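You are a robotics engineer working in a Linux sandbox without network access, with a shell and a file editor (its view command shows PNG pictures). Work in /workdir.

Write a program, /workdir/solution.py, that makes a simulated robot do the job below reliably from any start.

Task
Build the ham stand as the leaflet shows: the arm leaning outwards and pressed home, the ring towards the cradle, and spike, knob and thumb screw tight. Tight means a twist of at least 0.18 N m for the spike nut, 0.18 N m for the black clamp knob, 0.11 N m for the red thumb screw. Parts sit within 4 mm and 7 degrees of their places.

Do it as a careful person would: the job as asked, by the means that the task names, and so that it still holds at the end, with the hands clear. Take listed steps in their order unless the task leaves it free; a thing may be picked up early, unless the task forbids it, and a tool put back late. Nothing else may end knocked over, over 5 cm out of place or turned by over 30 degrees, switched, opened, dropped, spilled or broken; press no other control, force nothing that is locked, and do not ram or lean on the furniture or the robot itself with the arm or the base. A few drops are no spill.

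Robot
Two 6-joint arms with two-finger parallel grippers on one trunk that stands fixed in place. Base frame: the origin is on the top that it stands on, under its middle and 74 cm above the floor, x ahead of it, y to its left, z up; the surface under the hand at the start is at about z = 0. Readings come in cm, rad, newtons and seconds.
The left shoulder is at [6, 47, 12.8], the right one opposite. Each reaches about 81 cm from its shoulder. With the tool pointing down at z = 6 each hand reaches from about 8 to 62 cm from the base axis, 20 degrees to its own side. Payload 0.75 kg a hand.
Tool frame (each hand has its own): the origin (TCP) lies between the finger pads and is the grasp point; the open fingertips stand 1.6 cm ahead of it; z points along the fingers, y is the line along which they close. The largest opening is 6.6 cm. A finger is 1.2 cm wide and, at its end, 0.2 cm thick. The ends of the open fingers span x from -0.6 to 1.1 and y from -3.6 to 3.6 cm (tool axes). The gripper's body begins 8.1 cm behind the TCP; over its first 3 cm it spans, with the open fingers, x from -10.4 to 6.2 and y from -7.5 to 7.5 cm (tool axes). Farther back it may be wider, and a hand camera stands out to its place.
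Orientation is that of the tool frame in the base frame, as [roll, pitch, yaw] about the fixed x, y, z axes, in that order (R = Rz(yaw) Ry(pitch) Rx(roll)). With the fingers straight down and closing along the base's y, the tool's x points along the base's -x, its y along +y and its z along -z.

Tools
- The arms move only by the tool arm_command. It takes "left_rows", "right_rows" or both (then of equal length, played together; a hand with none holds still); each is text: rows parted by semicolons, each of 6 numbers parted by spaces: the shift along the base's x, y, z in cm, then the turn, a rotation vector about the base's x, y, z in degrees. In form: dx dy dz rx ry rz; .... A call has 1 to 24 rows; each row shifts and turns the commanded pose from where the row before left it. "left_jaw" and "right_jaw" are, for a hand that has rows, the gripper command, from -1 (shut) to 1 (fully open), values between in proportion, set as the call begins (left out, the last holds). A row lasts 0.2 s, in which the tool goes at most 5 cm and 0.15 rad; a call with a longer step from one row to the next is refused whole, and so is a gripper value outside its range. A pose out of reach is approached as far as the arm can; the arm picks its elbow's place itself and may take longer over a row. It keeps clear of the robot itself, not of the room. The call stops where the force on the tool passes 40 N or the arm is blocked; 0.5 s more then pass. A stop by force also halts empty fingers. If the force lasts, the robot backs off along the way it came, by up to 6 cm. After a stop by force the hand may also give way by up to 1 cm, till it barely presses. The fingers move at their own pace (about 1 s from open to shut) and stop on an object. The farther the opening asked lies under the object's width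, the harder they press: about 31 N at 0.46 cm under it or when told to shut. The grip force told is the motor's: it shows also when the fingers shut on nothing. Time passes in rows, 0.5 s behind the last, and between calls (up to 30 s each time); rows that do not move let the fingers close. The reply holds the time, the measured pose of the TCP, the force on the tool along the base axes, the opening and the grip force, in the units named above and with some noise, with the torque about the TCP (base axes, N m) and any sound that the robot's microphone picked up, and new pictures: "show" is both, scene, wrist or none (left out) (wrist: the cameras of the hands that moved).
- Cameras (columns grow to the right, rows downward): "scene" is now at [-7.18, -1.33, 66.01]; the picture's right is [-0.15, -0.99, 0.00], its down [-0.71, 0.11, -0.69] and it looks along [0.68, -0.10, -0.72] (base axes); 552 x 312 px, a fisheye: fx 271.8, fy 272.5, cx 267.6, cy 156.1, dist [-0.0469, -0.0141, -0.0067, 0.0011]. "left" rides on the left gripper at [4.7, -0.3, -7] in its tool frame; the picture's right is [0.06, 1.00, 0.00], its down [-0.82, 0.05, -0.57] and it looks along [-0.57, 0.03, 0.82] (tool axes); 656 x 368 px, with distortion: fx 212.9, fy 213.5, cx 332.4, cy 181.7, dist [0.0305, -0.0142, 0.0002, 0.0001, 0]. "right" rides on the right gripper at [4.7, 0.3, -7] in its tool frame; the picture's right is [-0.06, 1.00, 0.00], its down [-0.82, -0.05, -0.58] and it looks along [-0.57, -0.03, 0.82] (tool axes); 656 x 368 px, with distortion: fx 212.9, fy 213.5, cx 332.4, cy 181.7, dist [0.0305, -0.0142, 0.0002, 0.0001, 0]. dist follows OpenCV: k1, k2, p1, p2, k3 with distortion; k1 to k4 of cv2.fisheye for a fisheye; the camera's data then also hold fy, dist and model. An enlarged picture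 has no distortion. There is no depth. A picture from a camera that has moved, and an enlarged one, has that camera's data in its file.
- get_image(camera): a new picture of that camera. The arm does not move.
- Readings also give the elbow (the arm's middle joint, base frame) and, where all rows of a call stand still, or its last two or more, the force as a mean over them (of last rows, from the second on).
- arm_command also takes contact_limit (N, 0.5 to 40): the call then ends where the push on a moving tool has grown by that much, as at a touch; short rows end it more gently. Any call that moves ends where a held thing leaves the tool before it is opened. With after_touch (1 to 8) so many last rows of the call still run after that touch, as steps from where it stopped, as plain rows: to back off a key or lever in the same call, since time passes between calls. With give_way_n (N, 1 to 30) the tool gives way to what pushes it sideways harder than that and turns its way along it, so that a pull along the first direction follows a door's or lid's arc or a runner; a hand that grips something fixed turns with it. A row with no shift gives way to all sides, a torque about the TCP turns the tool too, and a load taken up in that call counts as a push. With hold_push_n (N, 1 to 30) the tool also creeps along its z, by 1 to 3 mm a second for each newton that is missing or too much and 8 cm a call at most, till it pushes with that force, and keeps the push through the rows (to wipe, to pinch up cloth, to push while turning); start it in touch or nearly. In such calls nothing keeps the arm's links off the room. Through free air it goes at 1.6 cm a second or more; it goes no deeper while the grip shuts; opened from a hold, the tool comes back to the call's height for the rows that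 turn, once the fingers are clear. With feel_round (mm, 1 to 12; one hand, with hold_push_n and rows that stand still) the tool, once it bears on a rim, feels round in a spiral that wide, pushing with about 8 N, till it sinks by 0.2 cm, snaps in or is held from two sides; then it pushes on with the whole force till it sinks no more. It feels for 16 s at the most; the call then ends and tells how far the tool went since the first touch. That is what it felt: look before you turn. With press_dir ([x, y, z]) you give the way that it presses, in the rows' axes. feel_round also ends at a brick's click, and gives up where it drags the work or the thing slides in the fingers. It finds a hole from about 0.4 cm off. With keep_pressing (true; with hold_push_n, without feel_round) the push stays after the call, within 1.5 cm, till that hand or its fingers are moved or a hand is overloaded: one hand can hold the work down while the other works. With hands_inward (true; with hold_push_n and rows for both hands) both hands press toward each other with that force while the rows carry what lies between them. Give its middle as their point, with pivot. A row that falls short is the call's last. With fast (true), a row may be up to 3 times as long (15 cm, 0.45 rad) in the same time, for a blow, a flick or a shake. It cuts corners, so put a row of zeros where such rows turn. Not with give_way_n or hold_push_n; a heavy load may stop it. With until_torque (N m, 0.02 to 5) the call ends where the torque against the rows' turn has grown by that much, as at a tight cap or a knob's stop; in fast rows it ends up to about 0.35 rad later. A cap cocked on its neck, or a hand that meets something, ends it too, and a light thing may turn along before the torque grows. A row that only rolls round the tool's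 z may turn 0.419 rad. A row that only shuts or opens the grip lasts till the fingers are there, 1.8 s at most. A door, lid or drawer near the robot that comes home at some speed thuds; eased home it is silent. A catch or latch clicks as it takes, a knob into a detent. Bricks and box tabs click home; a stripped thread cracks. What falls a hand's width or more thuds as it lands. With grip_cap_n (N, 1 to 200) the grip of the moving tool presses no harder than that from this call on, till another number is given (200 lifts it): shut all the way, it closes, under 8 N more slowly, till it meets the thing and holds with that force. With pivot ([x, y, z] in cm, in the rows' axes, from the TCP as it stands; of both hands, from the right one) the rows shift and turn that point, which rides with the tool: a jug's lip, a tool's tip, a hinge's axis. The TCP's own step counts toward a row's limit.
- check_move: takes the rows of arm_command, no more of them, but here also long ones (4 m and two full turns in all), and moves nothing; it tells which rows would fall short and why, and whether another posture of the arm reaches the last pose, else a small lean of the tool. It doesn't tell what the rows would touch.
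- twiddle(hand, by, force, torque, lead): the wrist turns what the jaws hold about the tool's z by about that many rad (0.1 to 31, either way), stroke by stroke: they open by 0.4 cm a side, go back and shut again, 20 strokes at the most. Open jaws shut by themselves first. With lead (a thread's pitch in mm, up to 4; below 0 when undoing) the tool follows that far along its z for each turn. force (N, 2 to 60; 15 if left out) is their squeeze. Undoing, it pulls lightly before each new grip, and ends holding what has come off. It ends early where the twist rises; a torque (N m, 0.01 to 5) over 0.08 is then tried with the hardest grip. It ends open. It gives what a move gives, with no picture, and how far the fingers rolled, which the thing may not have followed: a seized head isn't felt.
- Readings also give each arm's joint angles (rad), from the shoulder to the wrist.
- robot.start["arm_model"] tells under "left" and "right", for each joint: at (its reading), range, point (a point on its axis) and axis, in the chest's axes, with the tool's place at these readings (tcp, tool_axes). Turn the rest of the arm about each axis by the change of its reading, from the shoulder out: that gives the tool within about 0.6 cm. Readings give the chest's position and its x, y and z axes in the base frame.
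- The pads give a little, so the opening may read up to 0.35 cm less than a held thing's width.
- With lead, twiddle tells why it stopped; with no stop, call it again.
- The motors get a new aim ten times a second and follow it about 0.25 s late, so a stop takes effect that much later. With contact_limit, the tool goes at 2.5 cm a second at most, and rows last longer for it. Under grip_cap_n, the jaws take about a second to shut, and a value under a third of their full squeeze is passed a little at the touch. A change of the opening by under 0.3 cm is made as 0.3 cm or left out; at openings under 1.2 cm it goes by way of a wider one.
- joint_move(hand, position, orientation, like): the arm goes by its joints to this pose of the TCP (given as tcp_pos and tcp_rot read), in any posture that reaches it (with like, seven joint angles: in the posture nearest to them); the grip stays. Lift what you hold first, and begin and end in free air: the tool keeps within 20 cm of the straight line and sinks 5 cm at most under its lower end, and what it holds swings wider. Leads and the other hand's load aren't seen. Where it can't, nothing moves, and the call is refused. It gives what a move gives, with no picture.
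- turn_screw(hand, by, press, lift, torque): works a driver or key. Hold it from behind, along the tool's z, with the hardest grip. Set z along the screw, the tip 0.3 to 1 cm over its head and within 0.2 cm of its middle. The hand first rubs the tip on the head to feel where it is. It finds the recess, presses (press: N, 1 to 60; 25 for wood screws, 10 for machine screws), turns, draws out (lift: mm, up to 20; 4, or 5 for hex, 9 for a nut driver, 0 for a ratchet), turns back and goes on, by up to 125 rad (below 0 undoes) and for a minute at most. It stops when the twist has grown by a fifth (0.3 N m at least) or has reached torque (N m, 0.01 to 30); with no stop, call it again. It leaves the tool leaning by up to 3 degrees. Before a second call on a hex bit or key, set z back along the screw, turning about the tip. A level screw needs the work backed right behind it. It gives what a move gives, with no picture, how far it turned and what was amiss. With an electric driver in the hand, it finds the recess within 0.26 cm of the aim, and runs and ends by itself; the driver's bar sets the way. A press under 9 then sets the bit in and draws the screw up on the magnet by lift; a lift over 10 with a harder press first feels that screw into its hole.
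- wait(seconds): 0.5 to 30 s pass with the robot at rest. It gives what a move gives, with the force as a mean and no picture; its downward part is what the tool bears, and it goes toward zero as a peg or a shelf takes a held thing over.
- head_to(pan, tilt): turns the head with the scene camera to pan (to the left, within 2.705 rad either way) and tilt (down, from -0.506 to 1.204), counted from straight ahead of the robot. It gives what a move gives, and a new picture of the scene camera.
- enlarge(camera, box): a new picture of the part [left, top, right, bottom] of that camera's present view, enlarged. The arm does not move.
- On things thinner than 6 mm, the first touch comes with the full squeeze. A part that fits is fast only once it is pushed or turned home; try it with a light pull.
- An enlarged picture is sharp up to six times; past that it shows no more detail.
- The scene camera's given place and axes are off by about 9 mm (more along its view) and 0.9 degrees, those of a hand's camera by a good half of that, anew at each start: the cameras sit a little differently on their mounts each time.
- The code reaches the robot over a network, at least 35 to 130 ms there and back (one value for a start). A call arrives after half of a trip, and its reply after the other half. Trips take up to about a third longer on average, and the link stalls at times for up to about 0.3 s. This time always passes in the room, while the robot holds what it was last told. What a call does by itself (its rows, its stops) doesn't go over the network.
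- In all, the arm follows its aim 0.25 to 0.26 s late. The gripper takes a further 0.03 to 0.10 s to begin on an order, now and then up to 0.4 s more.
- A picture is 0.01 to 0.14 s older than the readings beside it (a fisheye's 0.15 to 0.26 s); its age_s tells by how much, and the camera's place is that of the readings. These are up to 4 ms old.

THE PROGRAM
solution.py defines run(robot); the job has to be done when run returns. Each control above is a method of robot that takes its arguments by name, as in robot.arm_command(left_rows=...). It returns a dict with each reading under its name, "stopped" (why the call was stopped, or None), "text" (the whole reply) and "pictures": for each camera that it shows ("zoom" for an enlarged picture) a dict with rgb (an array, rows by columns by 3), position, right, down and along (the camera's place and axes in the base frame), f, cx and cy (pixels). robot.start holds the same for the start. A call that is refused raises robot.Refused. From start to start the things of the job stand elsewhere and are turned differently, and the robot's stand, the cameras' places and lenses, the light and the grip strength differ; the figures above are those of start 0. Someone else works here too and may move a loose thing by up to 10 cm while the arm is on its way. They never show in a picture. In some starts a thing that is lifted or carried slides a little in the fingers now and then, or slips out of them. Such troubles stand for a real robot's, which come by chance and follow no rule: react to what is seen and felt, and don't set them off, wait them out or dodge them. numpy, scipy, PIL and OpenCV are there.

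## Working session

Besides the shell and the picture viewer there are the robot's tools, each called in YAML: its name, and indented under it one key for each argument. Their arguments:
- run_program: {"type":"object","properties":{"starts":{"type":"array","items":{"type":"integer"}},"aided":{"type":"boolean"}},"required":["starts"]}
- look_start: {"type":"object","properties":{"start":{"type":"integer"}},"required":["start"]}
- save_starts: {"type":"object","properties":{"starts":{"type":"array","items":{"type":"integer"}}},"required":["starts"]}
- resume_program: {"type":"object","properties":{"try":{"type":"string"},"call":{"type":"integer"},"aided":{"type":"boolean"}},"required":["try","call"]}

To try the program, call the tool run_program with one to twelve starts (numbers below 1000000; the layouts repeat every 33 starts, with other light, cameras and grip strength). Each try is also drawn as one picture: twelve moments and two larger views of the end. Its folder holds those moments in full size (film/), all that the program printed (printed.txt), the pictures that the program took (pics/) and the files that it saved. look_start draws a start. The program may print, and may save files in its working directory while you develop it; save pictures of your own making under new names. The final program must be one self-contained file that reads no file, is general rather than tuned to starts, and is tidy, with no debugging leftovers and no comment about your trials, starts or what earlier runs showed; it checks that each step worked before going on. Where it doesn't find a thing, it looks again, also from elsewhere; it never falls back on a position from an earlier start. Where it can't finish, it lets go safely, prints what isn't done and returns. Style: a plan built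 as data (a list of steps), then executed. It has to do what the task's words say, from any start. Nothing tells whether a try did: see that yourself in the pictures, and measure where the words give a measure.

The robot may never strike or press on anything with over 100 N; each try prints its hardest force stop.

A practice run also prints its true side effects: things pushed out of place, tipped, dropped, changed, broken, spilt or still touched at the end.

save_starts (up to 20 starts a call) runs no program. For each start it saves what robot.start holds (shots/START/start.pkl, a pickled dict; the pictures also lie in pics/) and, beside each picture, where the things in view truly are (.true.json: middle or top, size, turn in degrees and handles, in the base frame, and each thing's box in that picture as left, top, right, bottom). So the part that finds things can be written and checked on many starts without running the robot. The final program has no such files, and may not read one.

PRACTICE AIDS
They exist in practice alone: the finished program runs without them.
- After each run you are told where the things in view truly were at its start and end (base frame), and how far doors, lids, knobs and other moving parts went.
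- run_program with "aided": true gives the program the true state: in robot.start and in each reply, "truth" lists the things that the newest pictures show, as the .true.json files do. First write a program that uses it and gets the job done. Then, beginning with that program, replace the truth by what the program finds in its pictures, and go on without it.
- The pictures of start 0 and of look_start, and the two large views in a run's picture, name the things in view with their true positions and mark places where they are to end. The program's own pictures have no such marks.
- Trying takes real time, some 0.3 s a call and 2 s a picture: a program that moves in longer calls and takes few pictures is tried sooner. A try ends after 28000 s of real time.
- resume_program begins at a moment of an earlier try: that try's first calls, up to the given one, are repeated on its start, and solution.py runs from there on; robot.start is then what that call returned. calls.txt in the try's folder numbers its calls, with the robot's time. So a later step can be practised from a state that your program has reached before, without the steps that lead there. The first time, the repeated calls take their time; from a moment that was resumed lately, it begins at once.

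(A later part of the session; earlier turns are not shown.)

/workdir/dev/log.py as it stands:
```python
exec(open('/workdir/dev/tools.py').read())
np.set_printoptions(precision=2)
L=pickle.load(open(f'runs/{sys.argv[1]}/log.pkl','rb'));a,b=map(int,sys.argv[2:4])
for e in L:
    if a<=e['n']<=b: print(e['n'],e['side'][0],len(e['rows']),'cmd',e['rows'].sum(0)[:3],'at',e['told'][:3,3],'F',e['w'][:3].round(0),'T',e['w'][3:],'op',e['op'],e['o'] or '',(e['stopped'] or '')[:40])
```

```bash
cd /workdir && head -c 3000 runs/040_start149/printed.txt | tr -s ' ' | cut -c1-150; python dev/log.py 040_start149 297 315 | cut -c1-130
```

```text
== mark 296: begin fit arm
arm plan l( 8,-20 t40) l(b 39, 20 t51) 0s
 #50 left arm sup 0.67 surp 2.1 d [ 0.05 -0.27 0.28] [-0.2 0.2 -0.2]
 #51 left arm sup 0.67 surp 0.8 d [ 0. -0.03 0.01] [ 0. 0.1 -0. ]
 #52 left arm sup 0.58 surp 0.5 d [-0.06 -0.01 0.04] [-0.2 0. -0.7]
== mark 312: pick arm
arm plan l(b 39, 20 t51) 0s
 #53 left arm sup 0.62 surp 0.5 d [ 0.01 -0.05 0.03] [-0.2 0.1 0.2]
 #53 left base sup 0.69 surp 0.5 d [-0.09 -0.02 -0.01] [ 0. 0.1 -0.1]
 #54 scene base sup 0.74 surp 1.8 d [ 0.24 0.06 -0.24] [ 0. 0.2 -0. ]
 #54 scene arm sup 0.84 surp 1.9 d [ 0.03 -0.13 -0.26] [-0.3 0.3 -0.6]
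 arm through gate 2.25 [-0.06 0.02 1.83] axis [-0.2 0. ] yaw -0.2 F [1.6, -1.0, 4.1] op 3.01
 arm down [-0.03 -0.04 0.13] axis [-0.1 0.4] yaw 0.1 F [0.8, 1.4, 6.4] op 3.01
 #55 left arm sup 0.71 surp 1.0 d [-0.02 0.05 0.14] [ 0.2 0.3 -0.4]
== mark 326: let_go arm
== mark 326: begin press arm
 #56 left arm sup 0.72 surp 1.4 d [-0.05 0.02 0.14] [-0.2 -0. 0.4]
 SOUND 335 heard: snap
 #57 left arm sup 0.69 surp 1.3 d [-0.02 -0. 0.16] [-0.2 0. 0.1]
 
297 r 16 cmd [ 19.32 -26.14  22.44] at [ 27.28 -44.37  28.56] F [ 2.  0. -5.] T [-0.01 -0.25  0.02] op 4.46  
298 r 3 cmd [-3.17 -5.76  3.41] at [ 24.14 -50.23  31.88] F [-0.  0. -6.] T [-0.1  -0.23 -0.06] op 4.46  
299 l 17 cmd [ 15.66 -30.9   -6.7 ] at [40.01 19.22 24.82] F [-8.  5. -5.] T [ 0.19  0.11 -0.05] op 4.5  
300 l 16 cmd [-23.05 -33.51 -14.37] at [ 16.9  -14.06  10.13] F [-4. 13.  0.] T [ 0.21  0.   -0.11] op 4.5  
301 l 3 cmd [-7.41 -3.38 -3.42] at [  9.55 -17.49   6.48] F [-2. 14.  2.] T [ 0.19 -0.03 -0.13] op 4.5  
303 l 2 cmd [-0.26 -1.38 -2.  ] at [  9.47 -18.92   4.57] F [-2. 15.  2.] T [ 0.17  0.16 -0.08] op 4.5  
304 l 1 cmd [-0.19  0.07 -0.11] at [  9.26 -18.88   4.56] F [  3. -20.  -4.] T [ 0.18 -0.04 -0.18] op 4.5 {'hop': array([-0.2, -0.
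306 l 2 cmd [-0.3  -1.05 -2.88] at [  9.01 -19.78   3.29] F [-2. 17.  2.] T [-0.17  0.02  0.11] op 4.5  
307 l 1 cmd [-0.05 -0.08 -0.03] at [  9.1  -19.96   3.4 ] F [-3. 17.  2.] T [-0.22  0.    0.1 ] op 4.5 {'hop': array([ 1.4, -1. , 
308 l 1 cmd [-0.14  0.1  -0.14] at [  8.93 -19.83   3.19] F [  2. -12.  -0.] T [ 0.17 -0.04 -0.08] op 4.5 {'hop': array([-0.3,  0.
309 l 1 cmd [-0.12 -0.5  -0.9 ] at [  8.87 -20.07   2.95] F [-2. 17.  2.] T [ 0.05  0.13 -0.05] op 4.5  
310 l 1 cmd [0. 0. 0.] at [  8.85 -20.11   2.97] F [-2. 10.  3.] T [ 0.2  -0.05 -0.11] op 3.01 {'grip_cap_n': 200} 
311 l 2 cmd [-0.02 -0.12  3.9 ] at [  8.9  -20.06   4.2 ] F [ 0. -2. -9.] T [-0.2   0.    0.11] op 3.01  
313 l 5 cmd [1.59 1.19 8.62] at [ 10.6  -19.71  13.46] F [  5. -22.  -2.] T [-0.08  0.06 -0.04] op 3.01  
314 l 16 cmd [21.5  15.78  4.25] at [31.96 -3.9  18.62] F [ 10. -13.  -1.] T [ 0.1  -0.11 -0.03] op 3.01  
315 l 16 cmd [ 9.27 21.65  0.3 ] at [41.18 17.68 19.9 ] F [10. -5. -1.] T [ 0.1   0.07 -0.22] op 3.01  
```

```bash
cd /workdir && cat src/10_geometry.py src/20_mesh.py src/30_view.py src/40_belief.py; sed -n 75,100p src/45_kinematics.py
```

```text
from collections import Counter
from dataclasses import dataclass, field, replace
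from itertools import islice, product

import cv2
import numpy as np
from scipy.spatial.transform import Rotation

# ---------------------------------------------------------------- geometry
# Lengths are in cm and angles in rad. A pose is a 4 x 4 matrix.

X, Y, Z = np.eye(3)
DEG = np.pi / 180


def unit(v):
    return v / np.maximum(np.linalg.norm(v, axis=-1, keepdims=True), 1e-12)


def wrap(angle, period=2 * np.pi):
    return (angle + period / 2) % period - period / 2


def rot(vector):
    return cv2.Rodrigues(np.array(vector, float))[0]


def rotvec(matrix):
    return Rotation.from_matrix(matrix[:3, :3]).as_rotvec()


def pose(position=(0, 0, 0), rotation=None):
    result = np.eye(4)
    result[:3, 3] = position
    if rotation is not None:
        result[:3, :3] = rotation
    return result


def shift(x=0.0, y=0.0, z=0.0):
    return pose((x, y, z))


def turn(vector):
    return pose(rotation=rot(vector))


def inv(p):
    return pose(-p[:3, :3].T @ p[:3, 3], p[:3, :3].T)


def apply(p, points):
    return np.asarray(points, float) @ p[:3, :3].T + p[:3, 3]


def nudge(p, twist):
    """The pose shifted by twist[:3] and turned about its own origin by twist[3:]."""
    return pose(p[:3, 3] + twist[:3], rot(twist[3:]) @ p[:3, :3])


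def gap(a, b):
    """The twist that takes pose b to pose a."""
    return np.r_[a[:3, 3] - b[:3, 3], rotvec(a[:3, :3] @ b[:3, :3].T)]


def heading(v):
    return np.arctan2(v[1], v[0])


def angle_between(a, b):
    return np.arccos(np.clip(unit(a) @ unit(b), -1, 1))


def swing(a, b):
    """The shortest rotation that takes direction a to direction b."""
    return rot(unit(np.cross(a, b)) * angle_between(a, b))


# ---------------------------------------------------------------- shapes

class Shape:
    """Triangles, and the edges between them with the normals of both faces."""

    def __init__(self, triangles, edges, normals):
        self.triangles, self.edges, self.normals = triangles, edges, normals
        self.sharp = np.sum(normals[:, 0] * normals[:, 1], axis=1) < np.cos(35 * DEG)
        self.points = edges[:, 0]
        self.centre = (self.points.min(0) + self.points.max(0)) / 2
        self.radius = np.linalg.norm(self.points - self.centre, axis=1).max()

    def moved(self, p):
        return Shape(apply(p, self.triangles), apply(p, self.edges), self.normals @ p[:3, :3].T)

    def __add__(self, other):
        return Shape(np.r_[self.triangles, other.triangles], np.r_[self.edges, other.edges],
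                     np.r_[self.normals, other.normals])

    def cloud(self, spacing):
        """Points all over the surface, about this far apart."""
        points = []
        for a, b, c in self.triangles:
            count = int(max(np.linalg.norm([b - a, c - a, c - b], axis=1)) / spacing * 1.5) + 1
            u, v = np.array([(i, j) for i in range(count + 1) for j in range(count + 1 - i)]).T / count
            points.append(a + np.outer(u, b - a) + np.outer(v, c - a))
        points = np.vstack([self.points] + points)
        return points[np.unique(np.round(points / spacing), axis=0, return_index=True)[1]]

    def hides(self, eye, points, margin=0.06):
        """For each point, whether this shape lies between it and the eye."""
        rays, length = unit(points - eye), np.linalg.norm(points - eye, axis=1)
        near = np.linalg.norm(np.cross(self.centre - eye, rays), axis=1) < self.radius
        a, b, c = (self.triangles - eye).transpose(1, 0, 2)
        normal = np.cross(b - a, c - a)
        depth = np.sum(normal * a, axis=1)
        front = depth < -1e-9
        a, b, c, normal, depth = a[front], b[front], c[front], normal[front], depth[front]
        hit = rays[near] @ normal.T * (length[near, None] - margin) < depth
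        for u, v in ((a, b), (b, c), (c, a)):
            hit &= rays[near] @ unit(np.cross(u, v)).T < 1e-6
        near[near] = hit.any(axis=1)
        return near


def loft(rings, closed=False):
    """A solid through rings of corners that run anticlockwise, from its bottom up its outside."""
    rings = np.array(rings, float)
    if not closed:
        ends = rings[[0, -1]].mean(axis=1, keepdims=True) + 0 * rings[[0, -1]]
        rings = np.r_[ends[:1], rings, ends[1:]]
    a, d = (rings, np.roll(rings, -1, 0)) if closed else (rings[:-1], rings[1:])
    b, c = np.roll(a, -1, 1), np.roll(d, -1, 1)
    normal = unit(np.cross(c - a, d - b))
    edges = np.r_[np.stack([a, b], 2), np.stack([a, d], 2)].reshape(-1, 2, 3)
    normals = np.r_[np.stack([normal, np.roll(normal, 1, 0)], 2),
                    np.stack([normal, np.roll(normal, 1, 1)], 2)].reshape(-1, 2, 3)
    keep = np.linalg.norm(edges[:, 0] - edges[:, 1], axis=1) > 1e-6
    keep &= np.sum(normals[:, 0] * normals[:, 1], axis=1) < 1 - 1e-6
    triangles = np.r_[np.stack([a, b, c], 2), np.stack([a, c, d], 2)].reshape(-1, 3, 3)
    area = np.linalg.norm(np.cross(triangles[:, 1] - triangles[:, 0], triangles[:, 2] - triangles[:, 0]), axis=1)
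    return Shape(triangles[area > 1e-9], edges[keep], normals[keep])


def circle(radius, z, sides=36):
    angles = np.arange(sides) * 2 * np.pi / sides
    return np.c_[radius * np.cos(angles), radius * np.sin(angles), np.full(sides, z)]


def oblong(length, width, z, x=0.0, y=0.0):
    return [(x + i * length / 2, y + j * width / 2, z) for i, j in ((1, 1), (-1, 1), (-1, -1), (1, -1))]


def lathe(profile, sides=36, closed=False):
    return loft([circle(radius, z, sides) for radius, z in profile], closed)


def block(length, width, bottom, top, x=0.0):
    return loft([oblong(length, width, bottom, x), oblong(length, width, top, x)])



def wire(lines):
    """Bare edges, which show from every side."""
    lines = np.array(lines, float)
    return Shape(np.zeros((0, 3, 3)), lines, np.tile([[X, -X]], (len(lines), 1, 1)))


def loop(corners):
    return wire(np.stack([corners, np.roll(corners, -1, 0)], axis=1))


# A box is a pose, three half sizes and the radius of its upright edges. Boxes stand in for obstacles.

def box(length, width, bottom, top, x=0.0, frame=np.eye(4)):
    return frame @ shift(x, 0, (bottom + top) / 2), np.array([length, width, top - bottom]) / 2, 0.0


def drum(radius, bottom, top, x=0.0, frame=np.eye(4)):
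    return box(2 * radius, 2 * radius, bottom, top, x, frame)[:2] + (radius,)


def distances(boxes, points):
    """From each box to each point; below zero inside."""
    places, halves, radii = (np.array(column) for column in zip(*boxes))
    local = np.abs((points - places[:, None, :3, 3]) @ places[:, :3, :3]) - halves[:, None]
    flat = local[..., :2] + radii[:, None, None]
    side = np.linalg.norm(np.maximum(flat, 0), axis=2) + np.minimum(flat.max(axis=2), 0) - radii[:, None]
    return (np.hypot(np.maximum(side, 0), np.maximum(local[..., 2], 0))
            + np.minimum(np.maximum(side, local[..., 2]), 0))

# ---------------------------------------------------------------- pictures

class View:
    """A picture with its lens. `camera` is the camera's pose (x right, y down, z along)."""

    def __init__(self, picture, camera=None):
        self.rgb = picture['rgb']
        self.height, self.width = self.rgb.shape[:2]
        self.focal = np.array([picture['f'], picture.get('fy', picture['f'])])
        self.middle = np.array([picture['cx'], picture['cy']])
        self.fisheye = picture.get('model') == 'fisheye'
        self.dist = np.array(picture.get('dist', np.zeros(5)), float)
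        axes = np.c_[picture['right'], picture['down'], picture['along']]
        self.told = pose(picture['position'], Rotation.from_matrix(axes).as_matrix())
        self.camera = self.told if camera is None else camera
        self.smooth = cv2.GaussianBlur(self.rgb.astype(np.float32), (0, 0), 0.8)

    @property
    def eye(self):
        return self.camera[:3, 3]

    def project(self, points):
        local = apply(inv(self.camera), points)
        flat = local[..., :2] / np.maximum(local[..., 2:], 0.05)
        r2 = np.sum(flat ** 2, axis=-1, keepdims=True)
        k = self.dist
        if self.fisheye:
            r = np.sqrt(r2) + 1e-12
            t = np.arctan(r)
            flat = flat / r * t * (1 + k[0] * t ** 2 + k[1] * t ** 4 + k[2] * t ** 6 + k[3] * t ** 8)
        elif k.any():
            r2 = np.minimum(r2, 3.6)
            tangential = np.array([k[3], k[2]])
            flat = flat * (1 + k[0] * r2 + k[1] * r2 ** 2 + k[4] * r2 ** 3
                           + 2 * (flat @ tangential)[..., None]) + r2 * tangential
        return flat * self.focal + self.middle

    def inside(self, pixels, margin=0):
        return np.all((pixels >= margin) & (pixels <= np.array([self.width, self.height]) - 1 - margin), axis=-1)

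    def sample(self, pixels, image=None):
        image = self.smooth if image is None else image
        return cv2.remap(image, pixels.astype(np.float32), None, cv2.INTER_LINEAR, borderMode=cv2.BORDER_REPLICATE)

    def outline(self, shape, place, blockers=(), count=350):
        """Points along the shape's visible edges, in its own frame, and the edges' directions."""
        eye = apply(inv(place), self.eye)
        facing = np.sum(shape.normals * unit(eye - shape.edges.mean(axis=1))[:, None], axis=2)
        rim = facing[:, 0] * facing[:, 1] < 0
        edges = shape.edges[rim | shape.sharp & (facing.max(axis=1) > 0)]
        ends = np.clip(self.project(apply(place, edges)), -self.width / 2, 1.5 * self.width)
        run = np.r_[0, np.cumsum(np.linalg.norm(ends[:, 1] - ends[:, 0], axis=1) + 1e-6)]
        marks = np.arange(0.5, run[-1], max(2.0, run[-1] / count))
        index = np.searchsorted(run, marks) - 1
        share = ((marks - run[index]) / np.diff(run)[index])[:, None]
        points = edges[index, 0] * (1 - share) + edges[index, 1] * share
        along = unit(edges[index, 1] - edges[index, 0])
        world = apply(place, points)
        seen = self.inside(self.project(world), 3) & (apply(inv(self.camera), world)[:, 2] > 1)
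        seen[seen] = ~shape.hides(eye, points[seen])
        for blocker in blockers:
            seen[seen] = ~blocker.hides(self.eye, world[seen])
        return points[seen], along[seen]

    def silhouette(self, shape, corner=(0, 0), size=None):
        """The pixels that a shape covers, in a window of the picture."""
        mask = np.zeros(size or (self.height, self.width), np.uint8)
        triangles = shape.triangles[apply(inv(self.camera), shape.triangles)[..., 2].min(axis=1) > 2]
        for triangle in np.round(16 * (self.project(triangles) - corner)).astype(np.int32):
            cv2.fillConvexPoly(mask, triangle, 1, shift=4)
        return mask

    def across(self, place, points, along):
        """The pixels of edge points and the normals of the edges there."""
        pixels = self.project(apply(place, points))
        tangent = unit(self.project(apply(place, points + 0.01 * along)) - pixels)
        return pixels, tangent[:, ::-1] * [-1, 1]

    def edges_near(self, pixels, normals, reach):
        """Along each normal: the offsets of the picture's edges, and how clear each is (0 to 1)."""
        steps = np.arange(-reach - 2, reach + 3)
        line = pixels[:, None] + steps[None, :, None] * normals[:, None]
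        aside = normals[:, None, ::-1] * [-1.5, 1.5]
        colour = (self.sample(line) + self.sample(line + aside) + self.sample(line - aside)) / 3
        slope = np.linalg.norm(colour[:, 2:] - colour[:, :-2], axis=2)
        before, here, after = slope[:, :-2], slope[:, 1:-1], slope[:, 2:]
        peak = (here > before) & (here >= after) & self.inside(line[:, 2:-2], 1)
        offsets = steps[2:-2] + np.where(peak, (after - before) / np.maximum(2 * (2 * here - before - after), 1e-6), 0)
        contrast = here / (colour[:, 2:-2].mean(axis=2) + 40)
        return offsets, peak * contrast ** 2 / (contrast ** 2 + 0.12 ** 2)


def spread(position, angle, frame=None):
    """The covariance of a twist, from its deviations along and about the axes of a frame."""
    axes = np.kron(np.eye(2), np.eye(3) if frame is None else frame[:3, :3])
    deviation = np.r_[np.broadcast_to(position, 3), np.broadcast_to(angle, 3)]
    return axes @ np.diag(deviation ** 2) @ axes.T


def fit(shape, prior, covariance, views, start=None, blockers=(), reach=8.0):
    """Pulls the shape's edges onto those in the views.

    Returns the pose, its covariance and the share of the outline that lies on an edge."""
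    place = prior if start is None else start
    stiffness = np.linalg.inv(covariance)
    normal_matrix, support = stiffness, 0.0
    for width in np.r_[np.geomspace(reach, 1.0, 7), 1.0, 0.8]:
        outlines = [view.outline(shape, place, blockers) for view in views]
        for _ in range(2):
            normal_matrix, pull = stiffness.copy(), stiffness @ gap(prior, place)
            backed = [np.zeros(1)]
            for view, (points, along) in zip(views, outlines):
                if len(points) < 5:
                    continue
                pixels, normals = view.across(place, points, along)
                offsets, clear = view.edges_near(pixels, normals, int(2.5 * width) + 1)
                weight = clear * np.exp(-0.5 * (offsets / width) ** 2)
                backed.append((clear * (np.abs(offsets) < 1.5)).max(axis=1))
                weight = weight / (weight.sum(axis=1, keepdims=True) + 0.2)
                world = apply(place, points)
                slope = np.stack([np.sum((view.project(world + 0.01 * axis) - pixels) * normals, axis=1) / 0.01
                                  for axis in (X, Y, Z)], axis=1)
                jacobian = np.c_[slope, np.cross(world - place[:3, 3], slope)]
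                trust = 0.25 / width ** 2
                normal_matrix += trust * (jacobian.T * weight.sum(axis=1)) @ jacobian
                pull += trust * jacobian.T @ (weight * offsets).sum(axis=1)
            place = nudge(place, np.linalg.solve(normal_matrix, pull))
            support = np.concatenate(backed).mean()
    return place, np.linalg.inv(normal_matrix), support


def seek(shape, guesses, view, radius, blockers=(), keep=3):
    """Slides each guessed pose across the picture by up to radius; returns the best matches."""
    distance = np.linalg.norm(apply(guesses[0], shape.centre) - view.eye)
    scale = min(1.0, max(28 / shape.radius, 5.0) * distance / view.focal[0])
    small = cv2.GaussianBlur(cv2.resize(view.smooth, None, fx=scale, fy=scale, interpolation=cv2.INTER_AREA),
                             (0, 0), 0.6)
    dx, dy = (cv2.Sobel(small, cv2.CV_32F, *order) / 4 for order in ((1, 0), (0, 1)))
    slopes = np.array([np.linalg.norm(dx * np.cos(a) + dy * np.sin(a), axis=2) for a in np.arange(8) * np.pi / 8])
    contrast = np.maximum(slopes - 1.5 * np.roll(slopes, 4, 0), 0) / (small.mean(axis=2) + 40)
    maps = np.array([cv2.GaussianBlur(cv2.dilate(m, np.ones((3, 3))), (0, 0), 1.0)
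                     for m in contrast ** 2 / (contrast ** 2 + 0.15 ** 2)])
    span = int(radius / distance * view.focal[0] * scale) + 1
    windows = np.lib.stride_tricks.sliding_window_view(
        np.pad(maps, ((0, 0), (span, span), (span, span)), constant_values=0.15), (2 * span + 1,) * 2, (1, 2))
    steps = np.arange(-span, span + 1)
    far = np.hypot(*np.meshgrid(steps, steps)) / span
    found = []
    for guess in guesses:
        points, along = view.outline(shape, guess, blockers, count=260)
        if len(points) < 12:
            continue
        pixels, normals = view.across(guess, points, along)
        bins = np.round(np.arctan2(normals[:, 1], normals[:, 0]) * 8 / np.pi).astype(int) % 8
        columns, rows = np.clip(np.round((pixels + 0.5) * scale - 0.5), 0, np.array(small.shape[1::-1]) - 1).astype(int).T
        score = windows[bins, rows, columns].mean(axis=0) - 0.05 * far ** 2
        row, column = np.unravel_index(score.argmax(), score.shape)
        middle = points.mean(axis=0)
        ray = apply(inv(view.camera) @ guess, middle)
        moved = ray + np.r_[steps[[column, row]] / scale / view.focal * ray[2], 0]
        moved *= np.linalg.norm(ray) / np.linalg.norm(moved)
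        found.append((score.max(), view.camera @ pose(rotation=swing(ray, moved)) @ inv(view.camera) @ guess))
    return [place for _, place in sorted(found, key=lambda item: -item[0])[:keep]]



# ---------------------------------------------------------------- belief

class Belief:
    """Roughly known poses with their joint covariance: a Kalman filter.

    A chain is a list of fixed poses and names of uncertain ones, multiplied from left to right.
    The error of an uncertain pose is a twist in its own frame."""

    def __init__(self):
        self.poses, self.slots, self.covariance = {}, {}, np.zeros((0, 0))

    def put(self, name, value, covariance, slopes=None):
        """Sets a pose. Its error has this covariance, plus slopes times all errors so far."""
        size = len(self.covariance)
        if name not in self.slots:
            self.slots[name] = slice(size, size + 6)
            self.covariance = np.pad(self.covariance, (0, 6))
        slopes = np.zeros((6, len(self.covariance))) if slopes is None else slopes
        shared, slot = slopes @ self.covariance, self.slots[name]
        self.covariance[slot], self.covariance[:, slot] = shared, shared.T
        self.covariance[slot, slot] = covariance + shared @ slopes.T
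        self.poses[name] = value

    def loosen(self, name, covariance):
        slot = self.slots[name]
        self.covariance[slot, slot] += covariance

    def fade(self, name, kept, covariance):
        """Lets a pose drift back towards zero, round which it scatters with this covariance."""
        value = nudge(np.eye(4), kept * gap(self.poses[name], np.eye(4)))
        self.put(name, value, (1 - kept ** 2) * covariance, kept * np.eye(len(self.covariance))[self.slots[name]])

    def locate(self, chain):
        frame = np.eye(4)
        for link in chain:
            frame = frame @ (self.poses[link] if isinstance(link, str) else link)
        return frame

    def slopes(self, chain, point):
        """How all errors shift and turn a point that rides on the end of the chain."""
        result, frame = np.zeros((6, len(self.covariance))), np.eye(4)
        for link in chain:
            frame = frame @ self.locate([link])
            if isinstance(link, str):
                axes = frame[:3, :3]
                result[:, self.slots[link]] += np.block([[axes, np.cross(axes.T, point - frame[:3, 3]).T],
                                                         [0 * axes, axes]])
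        return result

    def relative(self, chain, other):
        """The pose of a chain's end, with the slopes and covariance of its error against another chain."""
        place = self.locate(chain)
        slopes = self.slopes(chain, place[:3, 3]) - self.slopes(other, place[:3, 3])
        return place, slopes, slopes @ self.covariance @ slopes.T

    def absorb(self, slopes, before, change, after):
        """Takes in a measurement that moved a relative pose by change and shrank its covariance."""
        gain = self.covariance @ slopes.T @ np.linalg.inv(before)
        self.covariance -= gain @ (before - after) @ gain.T
        self.covariance = (self.covariance + self.covariance.T) / 2
        step = gain @ change
        for name, slot in self.slots.items():
            self.poses[name] = self.poses[name] @ nudge(np.eye(4), step[slot])
    return wire(np.r_[lines, lines * [1, -1, 1]])


def finger(sign):
    return loft([oblong(near - far, outer - inner, z, (near + far) / 2, sign * (outer + inner) / 2)
                 for z, far, near, inner, outer in FINGER])


FINGERS = {sign: finger(sign) for sign in (1, -1)}
FINGER_CLOUDS = {sign: shape.cloud(0.7) for sign, shape in FINGERS.items()}
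PALM_CLOUD = (PALM + CAMERA).cloud(1.8)


def hand_cloud(opening):
    return np.vstack([PALM_CLOUD] + [cloud + Y * sign * opening / 2 for sign, cloud in FINGER_CLOUDS.items()])


def hand_corners(opening):
    return np.unique(np.vstack([PALM.points, CAMERA.points]
                               + [shape.points + Y * sign * opening / 2 for sign, shape in FINGERS.items()]), axis=0)
```

```bash
cd /workdir && ls src dev backups && wc -l src/*.py && cat dev/build.sh && cat dev/ed.py
```

```text
backups:
025
027
030
031
032
034
037

dev:
aim.py
anchor.py
band.py
build.sh
cal1.py
cal2.py
dbg.py
drags.py
e1.py
e2.py
e3.py
e4.py
e5.py
e6.py
e7.py
e8.py
e9.py
ed.py
fingerfit.py
fric.py
glance.py
lay.py
lib0.py
log.py
m1.py
m2.py
m3.py
m4.py
mont.py
nutmask.py
p.sh
plantest.py
rec.py
refind.py
refit.py
refit2.py
resttest.py
sag.py
sag2.py
scale.py
shapefit.py
surveytest.py
t12.py
t13.py
tab.py
tools.py
top.py
x0.py
x1.py
x2.py
x3.py
x4.py
x5.py
x7.py
x8.py

src:
10_geometry.py
20_mesh.py
30_view.py
40_belief.py
45_kinematics.py
50_parts.py
55_world.py
60_hand.py
65_eyes.py
70_survey.py
75_planner.py
80_looker.py
85_worker.py
90_plan.py
    77 src/10_geometry.py
   111 src/20_mesh.py
   165 src/30_view.py
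    65 src/40_belief.py
    94 src/45_kinematics.py
   237 src/50_parts.py
   267 src/55_world.py
   209 src/60_hand.py
   120 src/65_eyes.py
   161 src/70_survey.py
   304 src/75_planner.py
   151 src/80_looker.py
   475 src/85_worker.py
    70 src/90_plan.py
  2506 total
#!/bin/bash
# usage: build.sh [RESUME 'RUN/mark_N' or ''] [UNTIL python tuple]   (development build)   |   build.sh final
cd /workdir
if [ "$1" = final ]; then cat src/*.py > solution.py
else cat src/*.py dev/dbg.py > solution.py; echo "RESUME = '$1'; UNTIL = ${2:-None}; LOST = '$3'" >> solution.py; fi
python -m py_compile solution.py && wc -l solution.py; rm -rf __pycache__
def sub(f,*pairs):
    p='/workdir/'+(f if '/' in f else __import__('glob').glob(f'/workdir/src/{f}*')[0][9:]);s=open(p).read()
    for a,b in zip(pairs[::2],pairs[1::2]):
        assert s.count(a)==1,(s.count(a),a)
        s=s.replace(a,b)
    open(p,'w').write(s)
def between(f,a,b,new):
    """replaces from marker a up to (not including) marker b"""
    p='/workdir/'+(f if '/' in f else __import__('glob').glob(f'/workdir/src/{f}*')[0][9:]);s=open(p).read()
    assert s.count(a)==1,(s.count(a),a);i=s.index(a);j=s.index(b,i+1) if b else len(s)
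    open(p,'w').write(s[:i]+new+s[j:])
```

```bash
cd /workdir && cat src/85_worker.py
```

```text
# ---------------------------------------------------------------- handling

class Worker(Looker):
    """Takes parts and puts them where they belong."""

    def shut_on(self, name, hold):
        """Brings the open fingers round a thing and shuts them. Returns the hand."""
        world, hand, grasp = self.world, self.use(hold.side), hold.grasp

        def tool(back=0.0, lift=0.0):
            return shift(z=lift) @ hold.tool(world.place(name)) @ shift(z=-back)

        def make_sure(condition):
            if not condition:
                hand.jaw(grasp.opening)
                hand.slide(hand.tool @ shift(z=-STAND_OFF))
                raise Trouble(f'the fingers did not get hold of the {name}', name)

        lift = next((lift for lift in (0, 1)
                     if distances(world.boxes(name), apply(tool(STAND_OFF, lift), [TIP * Z])).min() > 1.0), 2)
        hand.travel(tool(STAND_OFF, lift), grasp.opening)
        aim = tool()
        self.look_at(hand, name, 2.5)
        if np.linalg.norm(gap(tool(), aim) * [1, 1, 1, 8, 8, 8]) > 3:
            raise Trouble(f'the {name} lies otherwise than planned')
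        if hand.miss(tool(STAND_OFF, lift)) > 0.6:
            hand.slide(tool(STAND_OFF, lift))
        hand.slide(tool(2.1))
        hand.settle(tool(2.1), within=0.15)
        make_sure(hand.miss(tool(2.1)) < 1.0)
        self.look_at(hand, name)
        hand.slide(tool(0.5))
        hand.settle(tool(0.5), tries=3)
        make_sure(hand.miss(tool(0.5)) < 1.0)
        hand.push(tool())
        hand.jaw(0, grip_cap_n=200)
        make_sure(-0.5 < hand.opening - grasp.width < 0.35)
        return hand

    def pick(self, name, hold):
        hand = self.shut_on(name, hold)
        self.world.take(name, hand.side, inv(hold.spin @ hold.grasp.tool))
        hand.slide(shift(z=hold.berth.rise) @ hand.tool)
        self.look_at(hand, name)

    def put(self, name, hold):
        hand, berth, seat = self.use(hold.side), hold.berth, hold.berth.seat

        def tool(height, twist=0.0):
            place = self.world.seat_place(seat) if seat else berth.place
            return shift(z=height) @ place @ turn(Z * twist) @ hold.spin @ inv(self.belief.poses[name])

        if seat is None:
            hand.travel(tool(berth.rise))
            self.belief.loosen(name, self.world.slip(name))
            if not self.look_at(hand, name):
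                return
            floor = max(0.0, -apply(tool(0), hand_corners(hand.opening))[:, 2].min())
            hand.slide(tool(floor + 0.45))
            hand.settle(tool(floor + 0.35), self.world.place(name)[:3, 3], 0.15, 3)
            hand.push(tool(floor - 0.12))
        else:
            if seat.torque:
                first, last = self.stroke(hand, name, hold.grasp)
                hold.spin = turn(Z * first)
            if not self.sight(hand, name, berth, tool(berth.rise)):
                return
            self.insert(hand, name, seat, tool)
            if seat.torque:
                height = self.height_of(name, seat) - 0.4
                hand.drive(hand.joints_to([tool(height + LEAD * twist, twist) for twist in np.linspace(0, last - first, 12)]))
        self.let_go(hand, name, hold)

    def sight(self, hand, name, berth, hover):
        """Looks at the part and its seat together, from as near to the hovering pose as a clear view allows.

        True if the part has not slid in the fingers."""
        seat, world, wide = berth.seat, self.world, self.eyes.wide[hand.side]
        gate = apply(berth.place, (seat.gates[0] + KINDS[name].shape.points[:, 2].min()) * Z)
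        marks = gate + np.r_[circle(0.8, 0, 6), circle(0.8, -1.2, 6)] * [1, 1, seat.carrier != 'holder']
        blockers = [shape.moved(shift(y=sign * hand.opening / 2)) for sign, shape in FINGERS.items()]
        blockers.append(KINDS[name].shape.moved(self.belief.poses[name]))
        space, best = hand.space(), (-np.inf, hover)
        wide.camera = self.belief.locate(wide.mount)
        for x, y, z in product(range(-8, 9), range(-6, 7, 2), (0.3, 2)):
            tool = shift(*(hover[:3, :2] @ [x, y] * [1, 1, 0] + z * Z)) @ hover
            local = apply(inv(tool), marks)
            hidden = np.any([shape.hides(wide.eye, local) for shape in blockers] + [~wide.inside(wide.project(local), 12)], axis=0)
            merit = -12 * hidden.mean() - np.linalg.norm([x, y, z]) / 2
            if merit > best[0]:
                joints = joints_for(hand.side, tool)
                if leeway(joints) > 0 and space.room(joints) > 0.7:
                    best = merit, tool
        hand.travel(best[1])
        self.belief.loosen(name, world.slip(name))
        view = self.eyes.shoot(hand.side, np.r_[apply(world.place(name), KINDS[name].cloud), marks, marks - 2 * Z])
        verdict = self.eyes.observe(view, name, wary=True)
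        if verdict == 'gone':
            raise Lost(name)
        verdicts = {other: self.eyes.observe(view, other, wary=carrier is None) for other, carrier in world.carrier.items()
                    if world.root(other) == world.root(seat.carrier)}
        signs = {sign for other, sign in verdicts.items() if seat.carrier in world.chain(other)}
        if 'gone' in signs and not signs & set(SEEN):
            raise Lost(seat.carrier)
        return verdict != 'moved'

    def height_of(self, name, seat):
        return (inv(self.world.seat_place(seat)) @ self.world.place(name))[2, 3]

    def insert(self, hand, name, seat, tool):
        """Lowers a part through the gates of its seat, and feels round for the way where it catches."""
        def glance():
            if name == 'arm':       # the hand's camera sees its far end poorly
                self.belief.loosen(name, self.world.slip(name))
                view = self.eyes.shoot('scene', self.world.place(name)[None, :3, 3], 9)
                self.eyes.observe(view, seat.carrier)
                self.eyes.observe(view, name, wary=True)

        def feel_below(height):
            if self.height_of(name, seat) > height:
                glance()
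                if np.linalg.norm(gap(self.world.place(name), self.world.seat_place(seat))[:2]) < 0.65:
                    hand.feel_round()
                    self.note(name, seat, 'felt')

        hand.slide(tool(seat.gates[0] + 0.8))
        glance()
        for gate in seat.gates:
            if self.height_of(name, seat) < gate - 0.3:
                continue
            hand.slide(tool(gate + 0.5))
            hand.settle(tool(gate + 0.35), self.world.place(name)[:3, 3], (0.06, 0.06, 0.15), 4)
            hand.push(tool(gate - 0.6), 0.3)
            self.note(name, seat, 'through gate %.2f' % gate)
            for _ in range(0 if seat.torque else 1 if seat.carrier == 'holder' else 2):
                feel_below(gate - 0.28)
            if self.height_of(name, seat) > gate - (0.1 if seat.torque else 0.25):
                self.withdraw(hand, name, seat)
        if not seat.torque:
            hand.push(tool(-0.2), 0.8)
            self.note(name, seat, 'down')
            if self.height_of(name, seat) > seat.slack:
                feel_below(seat.slack)
                hand.push(tool(-0.2), 0.8)
                self.note(name, seat, 'down')
            if self.height_of(name, seat) > seat.slack:
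                self.withdraw(hand, name, seat)

    def withdraw(self, hand, name, seat):
        hand.slide(shift(z=seat.gates[0] + 1.2 - self.height_of(name, seat)) @ hand.tool)
        self.belief.loosen(name, 0.1 * self.world.mishap(name))
        self.belief.loosen(hand.side + ' play', spread(0.15, 0))
        raise Trouble(f'the {name} does not go onto the {seat.carrier}')

    def let_go(self, hand, name, hold):
        world, seat, place = self.world, hold.berth.seat, self.world.place(name)
        hand.jaw(WIDEST if seat is SEATS['ring'] else min(WIDEST, hand.opening + 1.5))      # a finger lets the ring sag
        if seat and seat.carrier != 'holder' and SEATS[name].torque:
            world.thread(name, place)
        elif seat and name == 'arm':
            world.seat(name, seat, inv(world.seat_place(seat)) @ place, spread(0.1, 2 * DEG))
        elif seat:
            world.seat(name, seat, hold.spin, spread((0.08, 0.08, 0.06), np.array([1.5, 1.5, 3]) * DEG))
        else:
            world.lay(name, KINDS[name].settled(place), 0.15, 2 * DEG)
        hand.tally()
        away = hand.tool @ shift(z=-STAND_OFF)
        if seat is SEATS['ring']:
            hand.slide(shift(z=1.5) @ hand.tool)
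        hand.slide(away)
        if seat and seat.carrier == 'arm':
            world.may_sag()
            if name != 'ring':
                self.look_at(hand, 'ring', 2)
        self.look_at(hand, name, 2)

    def is_on(self, name):
        """Whether a part is on its seat as well as it can be before it is pressed home or clamped."""
        seat = SEATS[name]
        if self.world.seats.get(name) is not seat:
            return False
        place, kind = inv(seat.place) @ self.belief.poses[name], KINDS[name]
        tilt, yaw = angle_between(place[:3, 2], Z), abs(wrap(heading(place[:3, 0]), 2 * np.pi / kind.turns))
        if seat.torque:
            return True
        if seat.carrier == 'arm':
            return place[2, 3] < 1.5 and tilt < 42 * DEG and yaw < 12 * DEG
        return place[2, 3] < seat.slack and tilt < 6 * DEG and (kind.round or yaw < 7 * DEG)

    def bring(self, name, goals, done, avoid=()):
        """Takes a part, by as many grasps as it needs, to one of the goals."""
        self.unload(keep=name)
        for _ in range(14):
            if name not in self.world.carrier:
                self.find(name)
            if done():
                return
            holds = plan_holds(self.world, name, goals(), avoid)
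            if self.world.carrier[name] in SIDES:
                self.put(name, holds[1])
            else:
                self.pick(name, holds[0])
        raise Trouble(f'the {name} does not stay where it is put')

    def fit(self, name):
        """Puts a part on its seat."""
        def berths():
            return [seat_berth(self.world, SEATS[name])] + [seat_berth(self.world, seat, 2) for seat in INLETS.get(name, [])]

        self.bring(name, berths, lambda: self.is_on(name))

    def set_aside(self, name, avoid):
        """Puts a part down on the table, clear of these boxes."""
        def clear():
            return (self.world.carrier[name] is None
                    and distances([TABLE, *avoid], apply(self.world.place(name), KINDS[name].cloud))[1:].min(initial=1) > 0)

        def berths():
            return table_berths(self.world, name, [KINDS[name].settled(self.world.place(name))[2, :3]], avoid)

        self.bring(name, berths, clear, avoid)

    def unload(self, keep=None):
        """Puts down what a hand still holds from a step that was broken off."""
        for name in {self.world.held_by(side) for side in SIDES} - {None, keep}:
            self.set_aside(name, [])

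    def draw_base(self):
        """Slides the base, if need be, to where the hands can turn the nut, the knob and the screw from above."""
        balked = []
        for _ in range(6):
            drag = spare_reach(self.world.place('base')).min() < 1.0 and plan_drag(self.world, balked)
            if not drag:
                break
            for name in drag.in_the_way:
                self.set_aside(name, [box(44, 21, 0, 3, frame=place) for place in drag.path] + elbow_room(drag.path[-1]))
            self.pull(drag)
            if np.linalg.norm(apply(self.world.place('base'), drag.handle) - apply(drag.path[0], drag.handle)) < 1:
                balked.append(drag)
        if spare_reach(self.world.place('base')).min() < -1.5:
            raise Trouble('the base does not come within reach')

    def pull(self, drag):
        """Drags the base. Its friction and the arm's may set off the force stop; then the hand pulls on from there."""
        world, hand = self.world, self.shut_on('base', drag.hold)
        start, tools = hand.tool, shift(z=0.25) @ drag.path @ inv(drag.path[0]) @ hand.tool
        way = tools[-1, :3, 3] - tools[0, :3, 3]
        for _ in range(8):
            here = hand.tool[:3, 3]
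            ahead = [tool for tool in tools if (tool[:3, 3] - here) @ unit(way) > 1.0]
            if not ahead or hand.opening < drag.hold.grasp.width - 0.5:
                break
            path = hand.joints_to([shift(z=tools[0, 2, 3] - here[2]) @ hand.tool] + ahead)
            path[:, 0] += pan_lag(hand.side, here, way)
            if not hand.drive(subdivide(hand.side, [hand.joints, *path], 0.5, 0.1)[1:]):
                break
            if np.linalg.norm(hand.tool[:3, 3] - here) < 0.5:
                break
        moved = hand.tool @ inv(start) @ world.place('base')
        hand.command([hand.joints])
        hand.jaw(drag.hold.grasp.opening)
        hand.aim = hand.goal = hand.joints
        world.lay('base', KINDS['base'].settled(moved), 0.6, 0.0)
        turning = np.r_[np.cross(drag.handle, Z), Z] * 6 * DEG
        self.belief.loosen('base', np.outer(turning, turning))
        hand.slide(hand.tool @ shift(z=-STAND_OFF))
        for _ in range(2):
            if self.look_from(hand.side, world.middle('base'), 28, 0.25):
                self.look_at(hand, 'base')

    def make_room(self):
        """Sets those parts aside that the stand would hem in."""
        for name in SEATS:
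            if self.world.carrier[name] is None and hemmed_in(self.world, name):
                self.set_aside(name, elbow_room(self.world.place('base')) + self.world.boxes(name))

    def press(self, name):
        """Presses the arm home with the fingertips astride its stud."""
        self.unload()
        berth = Berth(self.world.place(name))
        holds = Regrasps(self.world, name, [berth], [berth], grasps=PRESSES).solve()[1]
        if not holds:
            raise Trouble(f'no hand can press on the {name}')
        hand, grasp = self.use(holds[0].side), holds[0].grasp

        def tool(height):
            return shift(z=height) @ self.world.place(name) @ grasp.tool

        hand.travel(tool(STAND_OFF), grasp.opening)
        self.look_at(hand, name)
        hand.slide(tool(0.7))
        hand.settle(tool(0.7))
        hand.push(tool(-0.1))
        for force in (15, 28):
            hand.send(np.zeros((8, 6)), hold_push_n=force, press_dir=[0, 0, -1])
        hand.slide(tool(STAND_OFF))
        self.world.seat(name, SEATS[name])
        self.look_at(hand, name)
        if self.height_of(name, SEATS[name]) > 0.2:
            raise Trouble(f'the {name} is not home')
        self.world.make_fast()

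    def stroke(self, hand, name, grasp):
        """From where to where the hand can turn a part clockwise on its seat."""
        world, twists = self.world, np.arange(-36, 36) * 5 * DEG
        joints = joints_for(hand.side, world.seat_place(SEATS[name]) @ spins(Z, twists) @ grasp.tool)
        order = np.argsort(joints[:, 5])
        boxes = world.obstacles(hand.side, [name, 'cradle'])
        if 'ring' in world.seats:
            boxes += [(world.seat_place(SEATS['ring']) @ frame, *sizes) for frame, *sizes in KINDS['ring'].boxes]
        space = Space(hand.side, boxes, grasp.width + 0.9)
        misreading = wrap(hand.joints - joints_for(hand.side, hand.tool)) * np.eye(6)[5]
        free = [leeway(q) > 0.03 and leeway(q + misreading) > 0 and space.room(q) > 0.1 for q in joints[order]]
        edges = np.flatnonzero(np.diff(np.r_[0, free, 0])).reshape(-1, 2)
        if not len(edges):
            raise Trouble(f'there is no room to turn the {name}')
        first, last = max(edges, key=lambda edge: edge[1] - edge[0])
        return twists[order[first]], twists[order[first]] - (last - first - 1) * 5 * DEG

    def tighten(self, name):
        """Screws a part down stroke by stroke. Whenever it resists, it is taken anew and drawn up."""
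        world, seat, kind = self.world, SEATS[name], KINDS[name]
        self.unload()
        berth = Berth(world.seat_place(seat) @ shift(z=self.height_of(name, seat)), seat)
        holds = Regrasps(world, name, [berth], [berth]).solve()[1]
        if not holds:
            raise Trouble(f'no hand can turn the {name}', name)
        hand, grasp = self.use(holds[0].side), next(grasp for grasp in kind.grasps if grasp.square)
        grasp = replace(grasp, tool=grasp.tool @ shift(-PAD_X * kind.round))
        first, last = self.stroke(hand, name, grasp)
        opening, period = grasp.width + 0.9, 1e-3 if kind.round else 2 * np.pi / kind.turns

        def tool(twist, lift=0.0):
            return world.seat_place(seat) @ shift(z=self.height_of(name, seat) + lift) @ turn(Z * twist) @ grasp.tool

        def arc(start, end, lead=0.0):
            twists = np.linspace(start, end, 2 + int(abs(end - start) / 0.28))[1:]
            return hand.joints_to([tool(twist, lead * (twist - start)) for twist in twists])

        def twist_now():
            yaw = heading((inv(world.seat_place(seat)) @ hand.tool @ inv(grasp.tool))[:3, 0])
            return (first + last) / 2 + wrap(yaw - (first + last) / 2)

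        def grip_twist():
            return first - (first + 0.1 - heading(self.belief.poses[name][:3, 0])) % period + 0.1 * (not kind.round)

        def holding():
            return abs(hand.opening - grasp.width + 0.05) < 0.25

        hand.travel(tool(grip_twist(), STAND_OFF), opening)
        self.look_at(hand, name)
        hand.slide(tool(grip_twist(), 0.5))
        turned, unseen, slips, snug, spare, twist = 0.0, 0.0, 0, False, 0.09, 0.0
        for _ in range(90):
            start, twist = grip_twist(), 0.0
            hand.settle(tool(start), within=(0.08, 0.08, 0.12), tries=4)
            hand.jaw(0, grip_cap_n=200 if snug else seat.squeeze)
            op = hand.opening
            if holding() and snug:
                twist = self.draw_up(hand, seat.torque, start - last)
                snug = twist > 0.15
            elif holding():
                snug = bool(hand.drive(arc(start, last, LEAD), until_torque=0.1)) or hand.twist() > 0.14
            angle, slipped = start - twist_now(), not holding()
            self.belief.loosen('base', 0.3 * slipped * world.mishap('base'))
            print('  stroke %.2f' % angle, 'h %.2f' % self.height_of(name, seat), 'T %.2f' % hand.twist(), 'op', op, hand.opening, snug,
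                  gap(hand.tool, tool(twist_now()))[:3])
            hand.jaw(opening, grip_cap_n=200)
            hand.tally()
            self.belief.poses[name] = self.belief.poses[name] @ shift(z=-LEAD * angle) @ turn(-Z * angle)
            self.belief.loosen(name, spread((0, 0, 0.5 * LEAD * angle), (0, 0, 0.03)))
            turned, unseen, slips = turned + angle, unseen + angle, (slips + 1) * slipped
            if twist > seat.torque + spare or turned * LEAD > seat.gates[0] + 0.5 or slips > 3:
                break
            spare = max(0.045, spare - 0.015 * (twist > seat.torque))
            hand.follow(arc(twist_now(), grip_twist()), fast=True)
            if unseen > 12 or snug or slipped:
                unseen = 0.0
                self.look_at(hand, name)
        hand.slide(shift(z=STAND_OFF) @ hand.tool)
        self.belief.loosen('base', 0.02 * world.mishap('base'))
        tight = twist > seat.torque + spare
        if tight and seat.carrier == 'arm':
            for other in ('ring', 'washer'):
                world.seat(other, SEATS[other])
            self.look_at(hand, 'ring')
        world.thread(name, world.place(name))
        self.look_at(hand, name)
        print(name, world.off_seat(name) / np.repeat([1, DEG], 3))
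        if not tight or self.height_of(name, seat) > 0.3:
            raise Trouble(f'the {name} is not tight on its seat', name)
        world.make_fast()

    def draw_up(self, hand, torque, arc):
        """Turns on in small steps, by the arc at most. Returns the twist that the part has borne."""
        twists, opening, start, end = [0.0, 0.0], hand.opening, hand.tool, hand.aim[5] + min(arc, 0.7)
        while hand.aim[5] < end and len(twists) < 30:
            hand.command([hand.aim + (0.035 if twists[-1] < 0.12 else 0.02) * np.eye(6)[5]])
            if hand.opening < opening - 0.15 or np.linalg.norm(gap(hand.tool, start)[:2]) > 0.5:
                break
            twists.append(hand.twist())
            if np.mean(twists[-2:]) > 1.3 * torque + 0.09 or len(twists) > 10 and np.median(twists[-5:]) < 0.12:
                break
        print('   twists', np.round(twists[2:], 2))
        return np.convolve(twists, [0.5, 0.5], 'valid').max()

    def note(self, name, seat, text):
        rel = inv(self.world.place(seat.carrier) @ seat.place) @ self.world.place(name)
        hand = self.hands[self.world.carrier[name]]
        print('  ', name, text, rel[:3, 3], 'axis', (rel[:2, 2] / DEG).round(1), 'yaw %.1f' % (heading(rel[:3, 0]) / DEG),
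              'F', hand.reply[hand.side + '_force'], 'op', hand.opening)

    def empty_hands(self):
        """Lowers whatever the fingers may still hold onto a free part of the table, and opens them."""
        for side, hand in self.hands.items():
            name = self.world.held_by(side)
            if name:
                if hand.opening > min(grasp.width for grasp in KINDS[name].grasps) - 0.6:
                    self.set_down(self.use(side), name)
                self.world.forget(name)
                hand.jaw(WIDEST)
                hand.slide(hand.tool @ shift(z=-STAND_OFF))

    def set_down(self, hand, name):
        """Lowers a thing whose pose in the fingers is in doubt till it, or the hand, touches the table."""
        space, tool = hand.space(), hand.tool
        height = tool[2, 3] - apply(tool, space.points)[:, 2].min()
        for spot in free_spots(self.world, name):
            over = pose(np.r_[spot, height + 3], tool[:3, :3])
            joints = joints_for(hand.side, np.array([over, shift(z=-3) @ over]))
            if leeway(joints).min() > 0 and space.room(joints[0]) > 2.5:
                hand.travel(over)
                hand.push(shift(z=-2.5) @ over)
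                hand.push(shift(z=-5) @ over, contact_limit=8)
                return

    def recover(self, trouble, count):
        """Makes sure of what a trouble has put in doubt. It is the count-th of its step."""
        world, name = self.world, getattr(trouble, 'name', None)
        held = [name for name, carrier in world.carrier.items() if carrier in SIDES]
        for hand in self.hands.values():
            hand.back_off()
        if name in held:
            self.empty_hands()
        elif name in world.seats or name in world.carrier.values() and name:
            self.belief.loosen(world.root(name), world.mishap(world.root(name)))
            for link in world.chain(name)[::-1]:
                if world.seats.get('ring') and 'arm' in world.chain(link):
                    self.check_swing('ring')
                if self.confirm(link, [nearer(world.middle(link))] * 4) or link == 'base':
                    break
                world.forget(link)
        elif name:
            world.forget(name)
        elif isinstance(trouble, Bump) and count > 1:
            for loose in [loose for loose in SEATS if world.carrier.get(loose, '') is None]:
                if not self.confirm(loose, ['scene']):
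                    world.forget(loose)
        elif count % 3 == 0:
            self.unload()

    def inspect(self):
        """Makes sure that every part is in its place, and leaves the hands clear."""
        world = self.world
        for name in (name for name, seat in SEATS.items() if seat.torque):
            if not self.confirm(name, ['scene', nearer(world.middle(name))]):
                raise Lost(name)
        self.park()
        for name in SEATS:
            print('inspect', name, self.world.off_seat(name) / np.repeat([1, DEG], 3))
            place = inv(SEATS[name].place) @ self.belief.poses[name]
            if np.linalg.norm(place[:3, 3]) > 0.4 or angle_between(place[:3, 2], Z) > 7 * DEG:
                raise Trouble(f'the {name} is not in its place', name)
```

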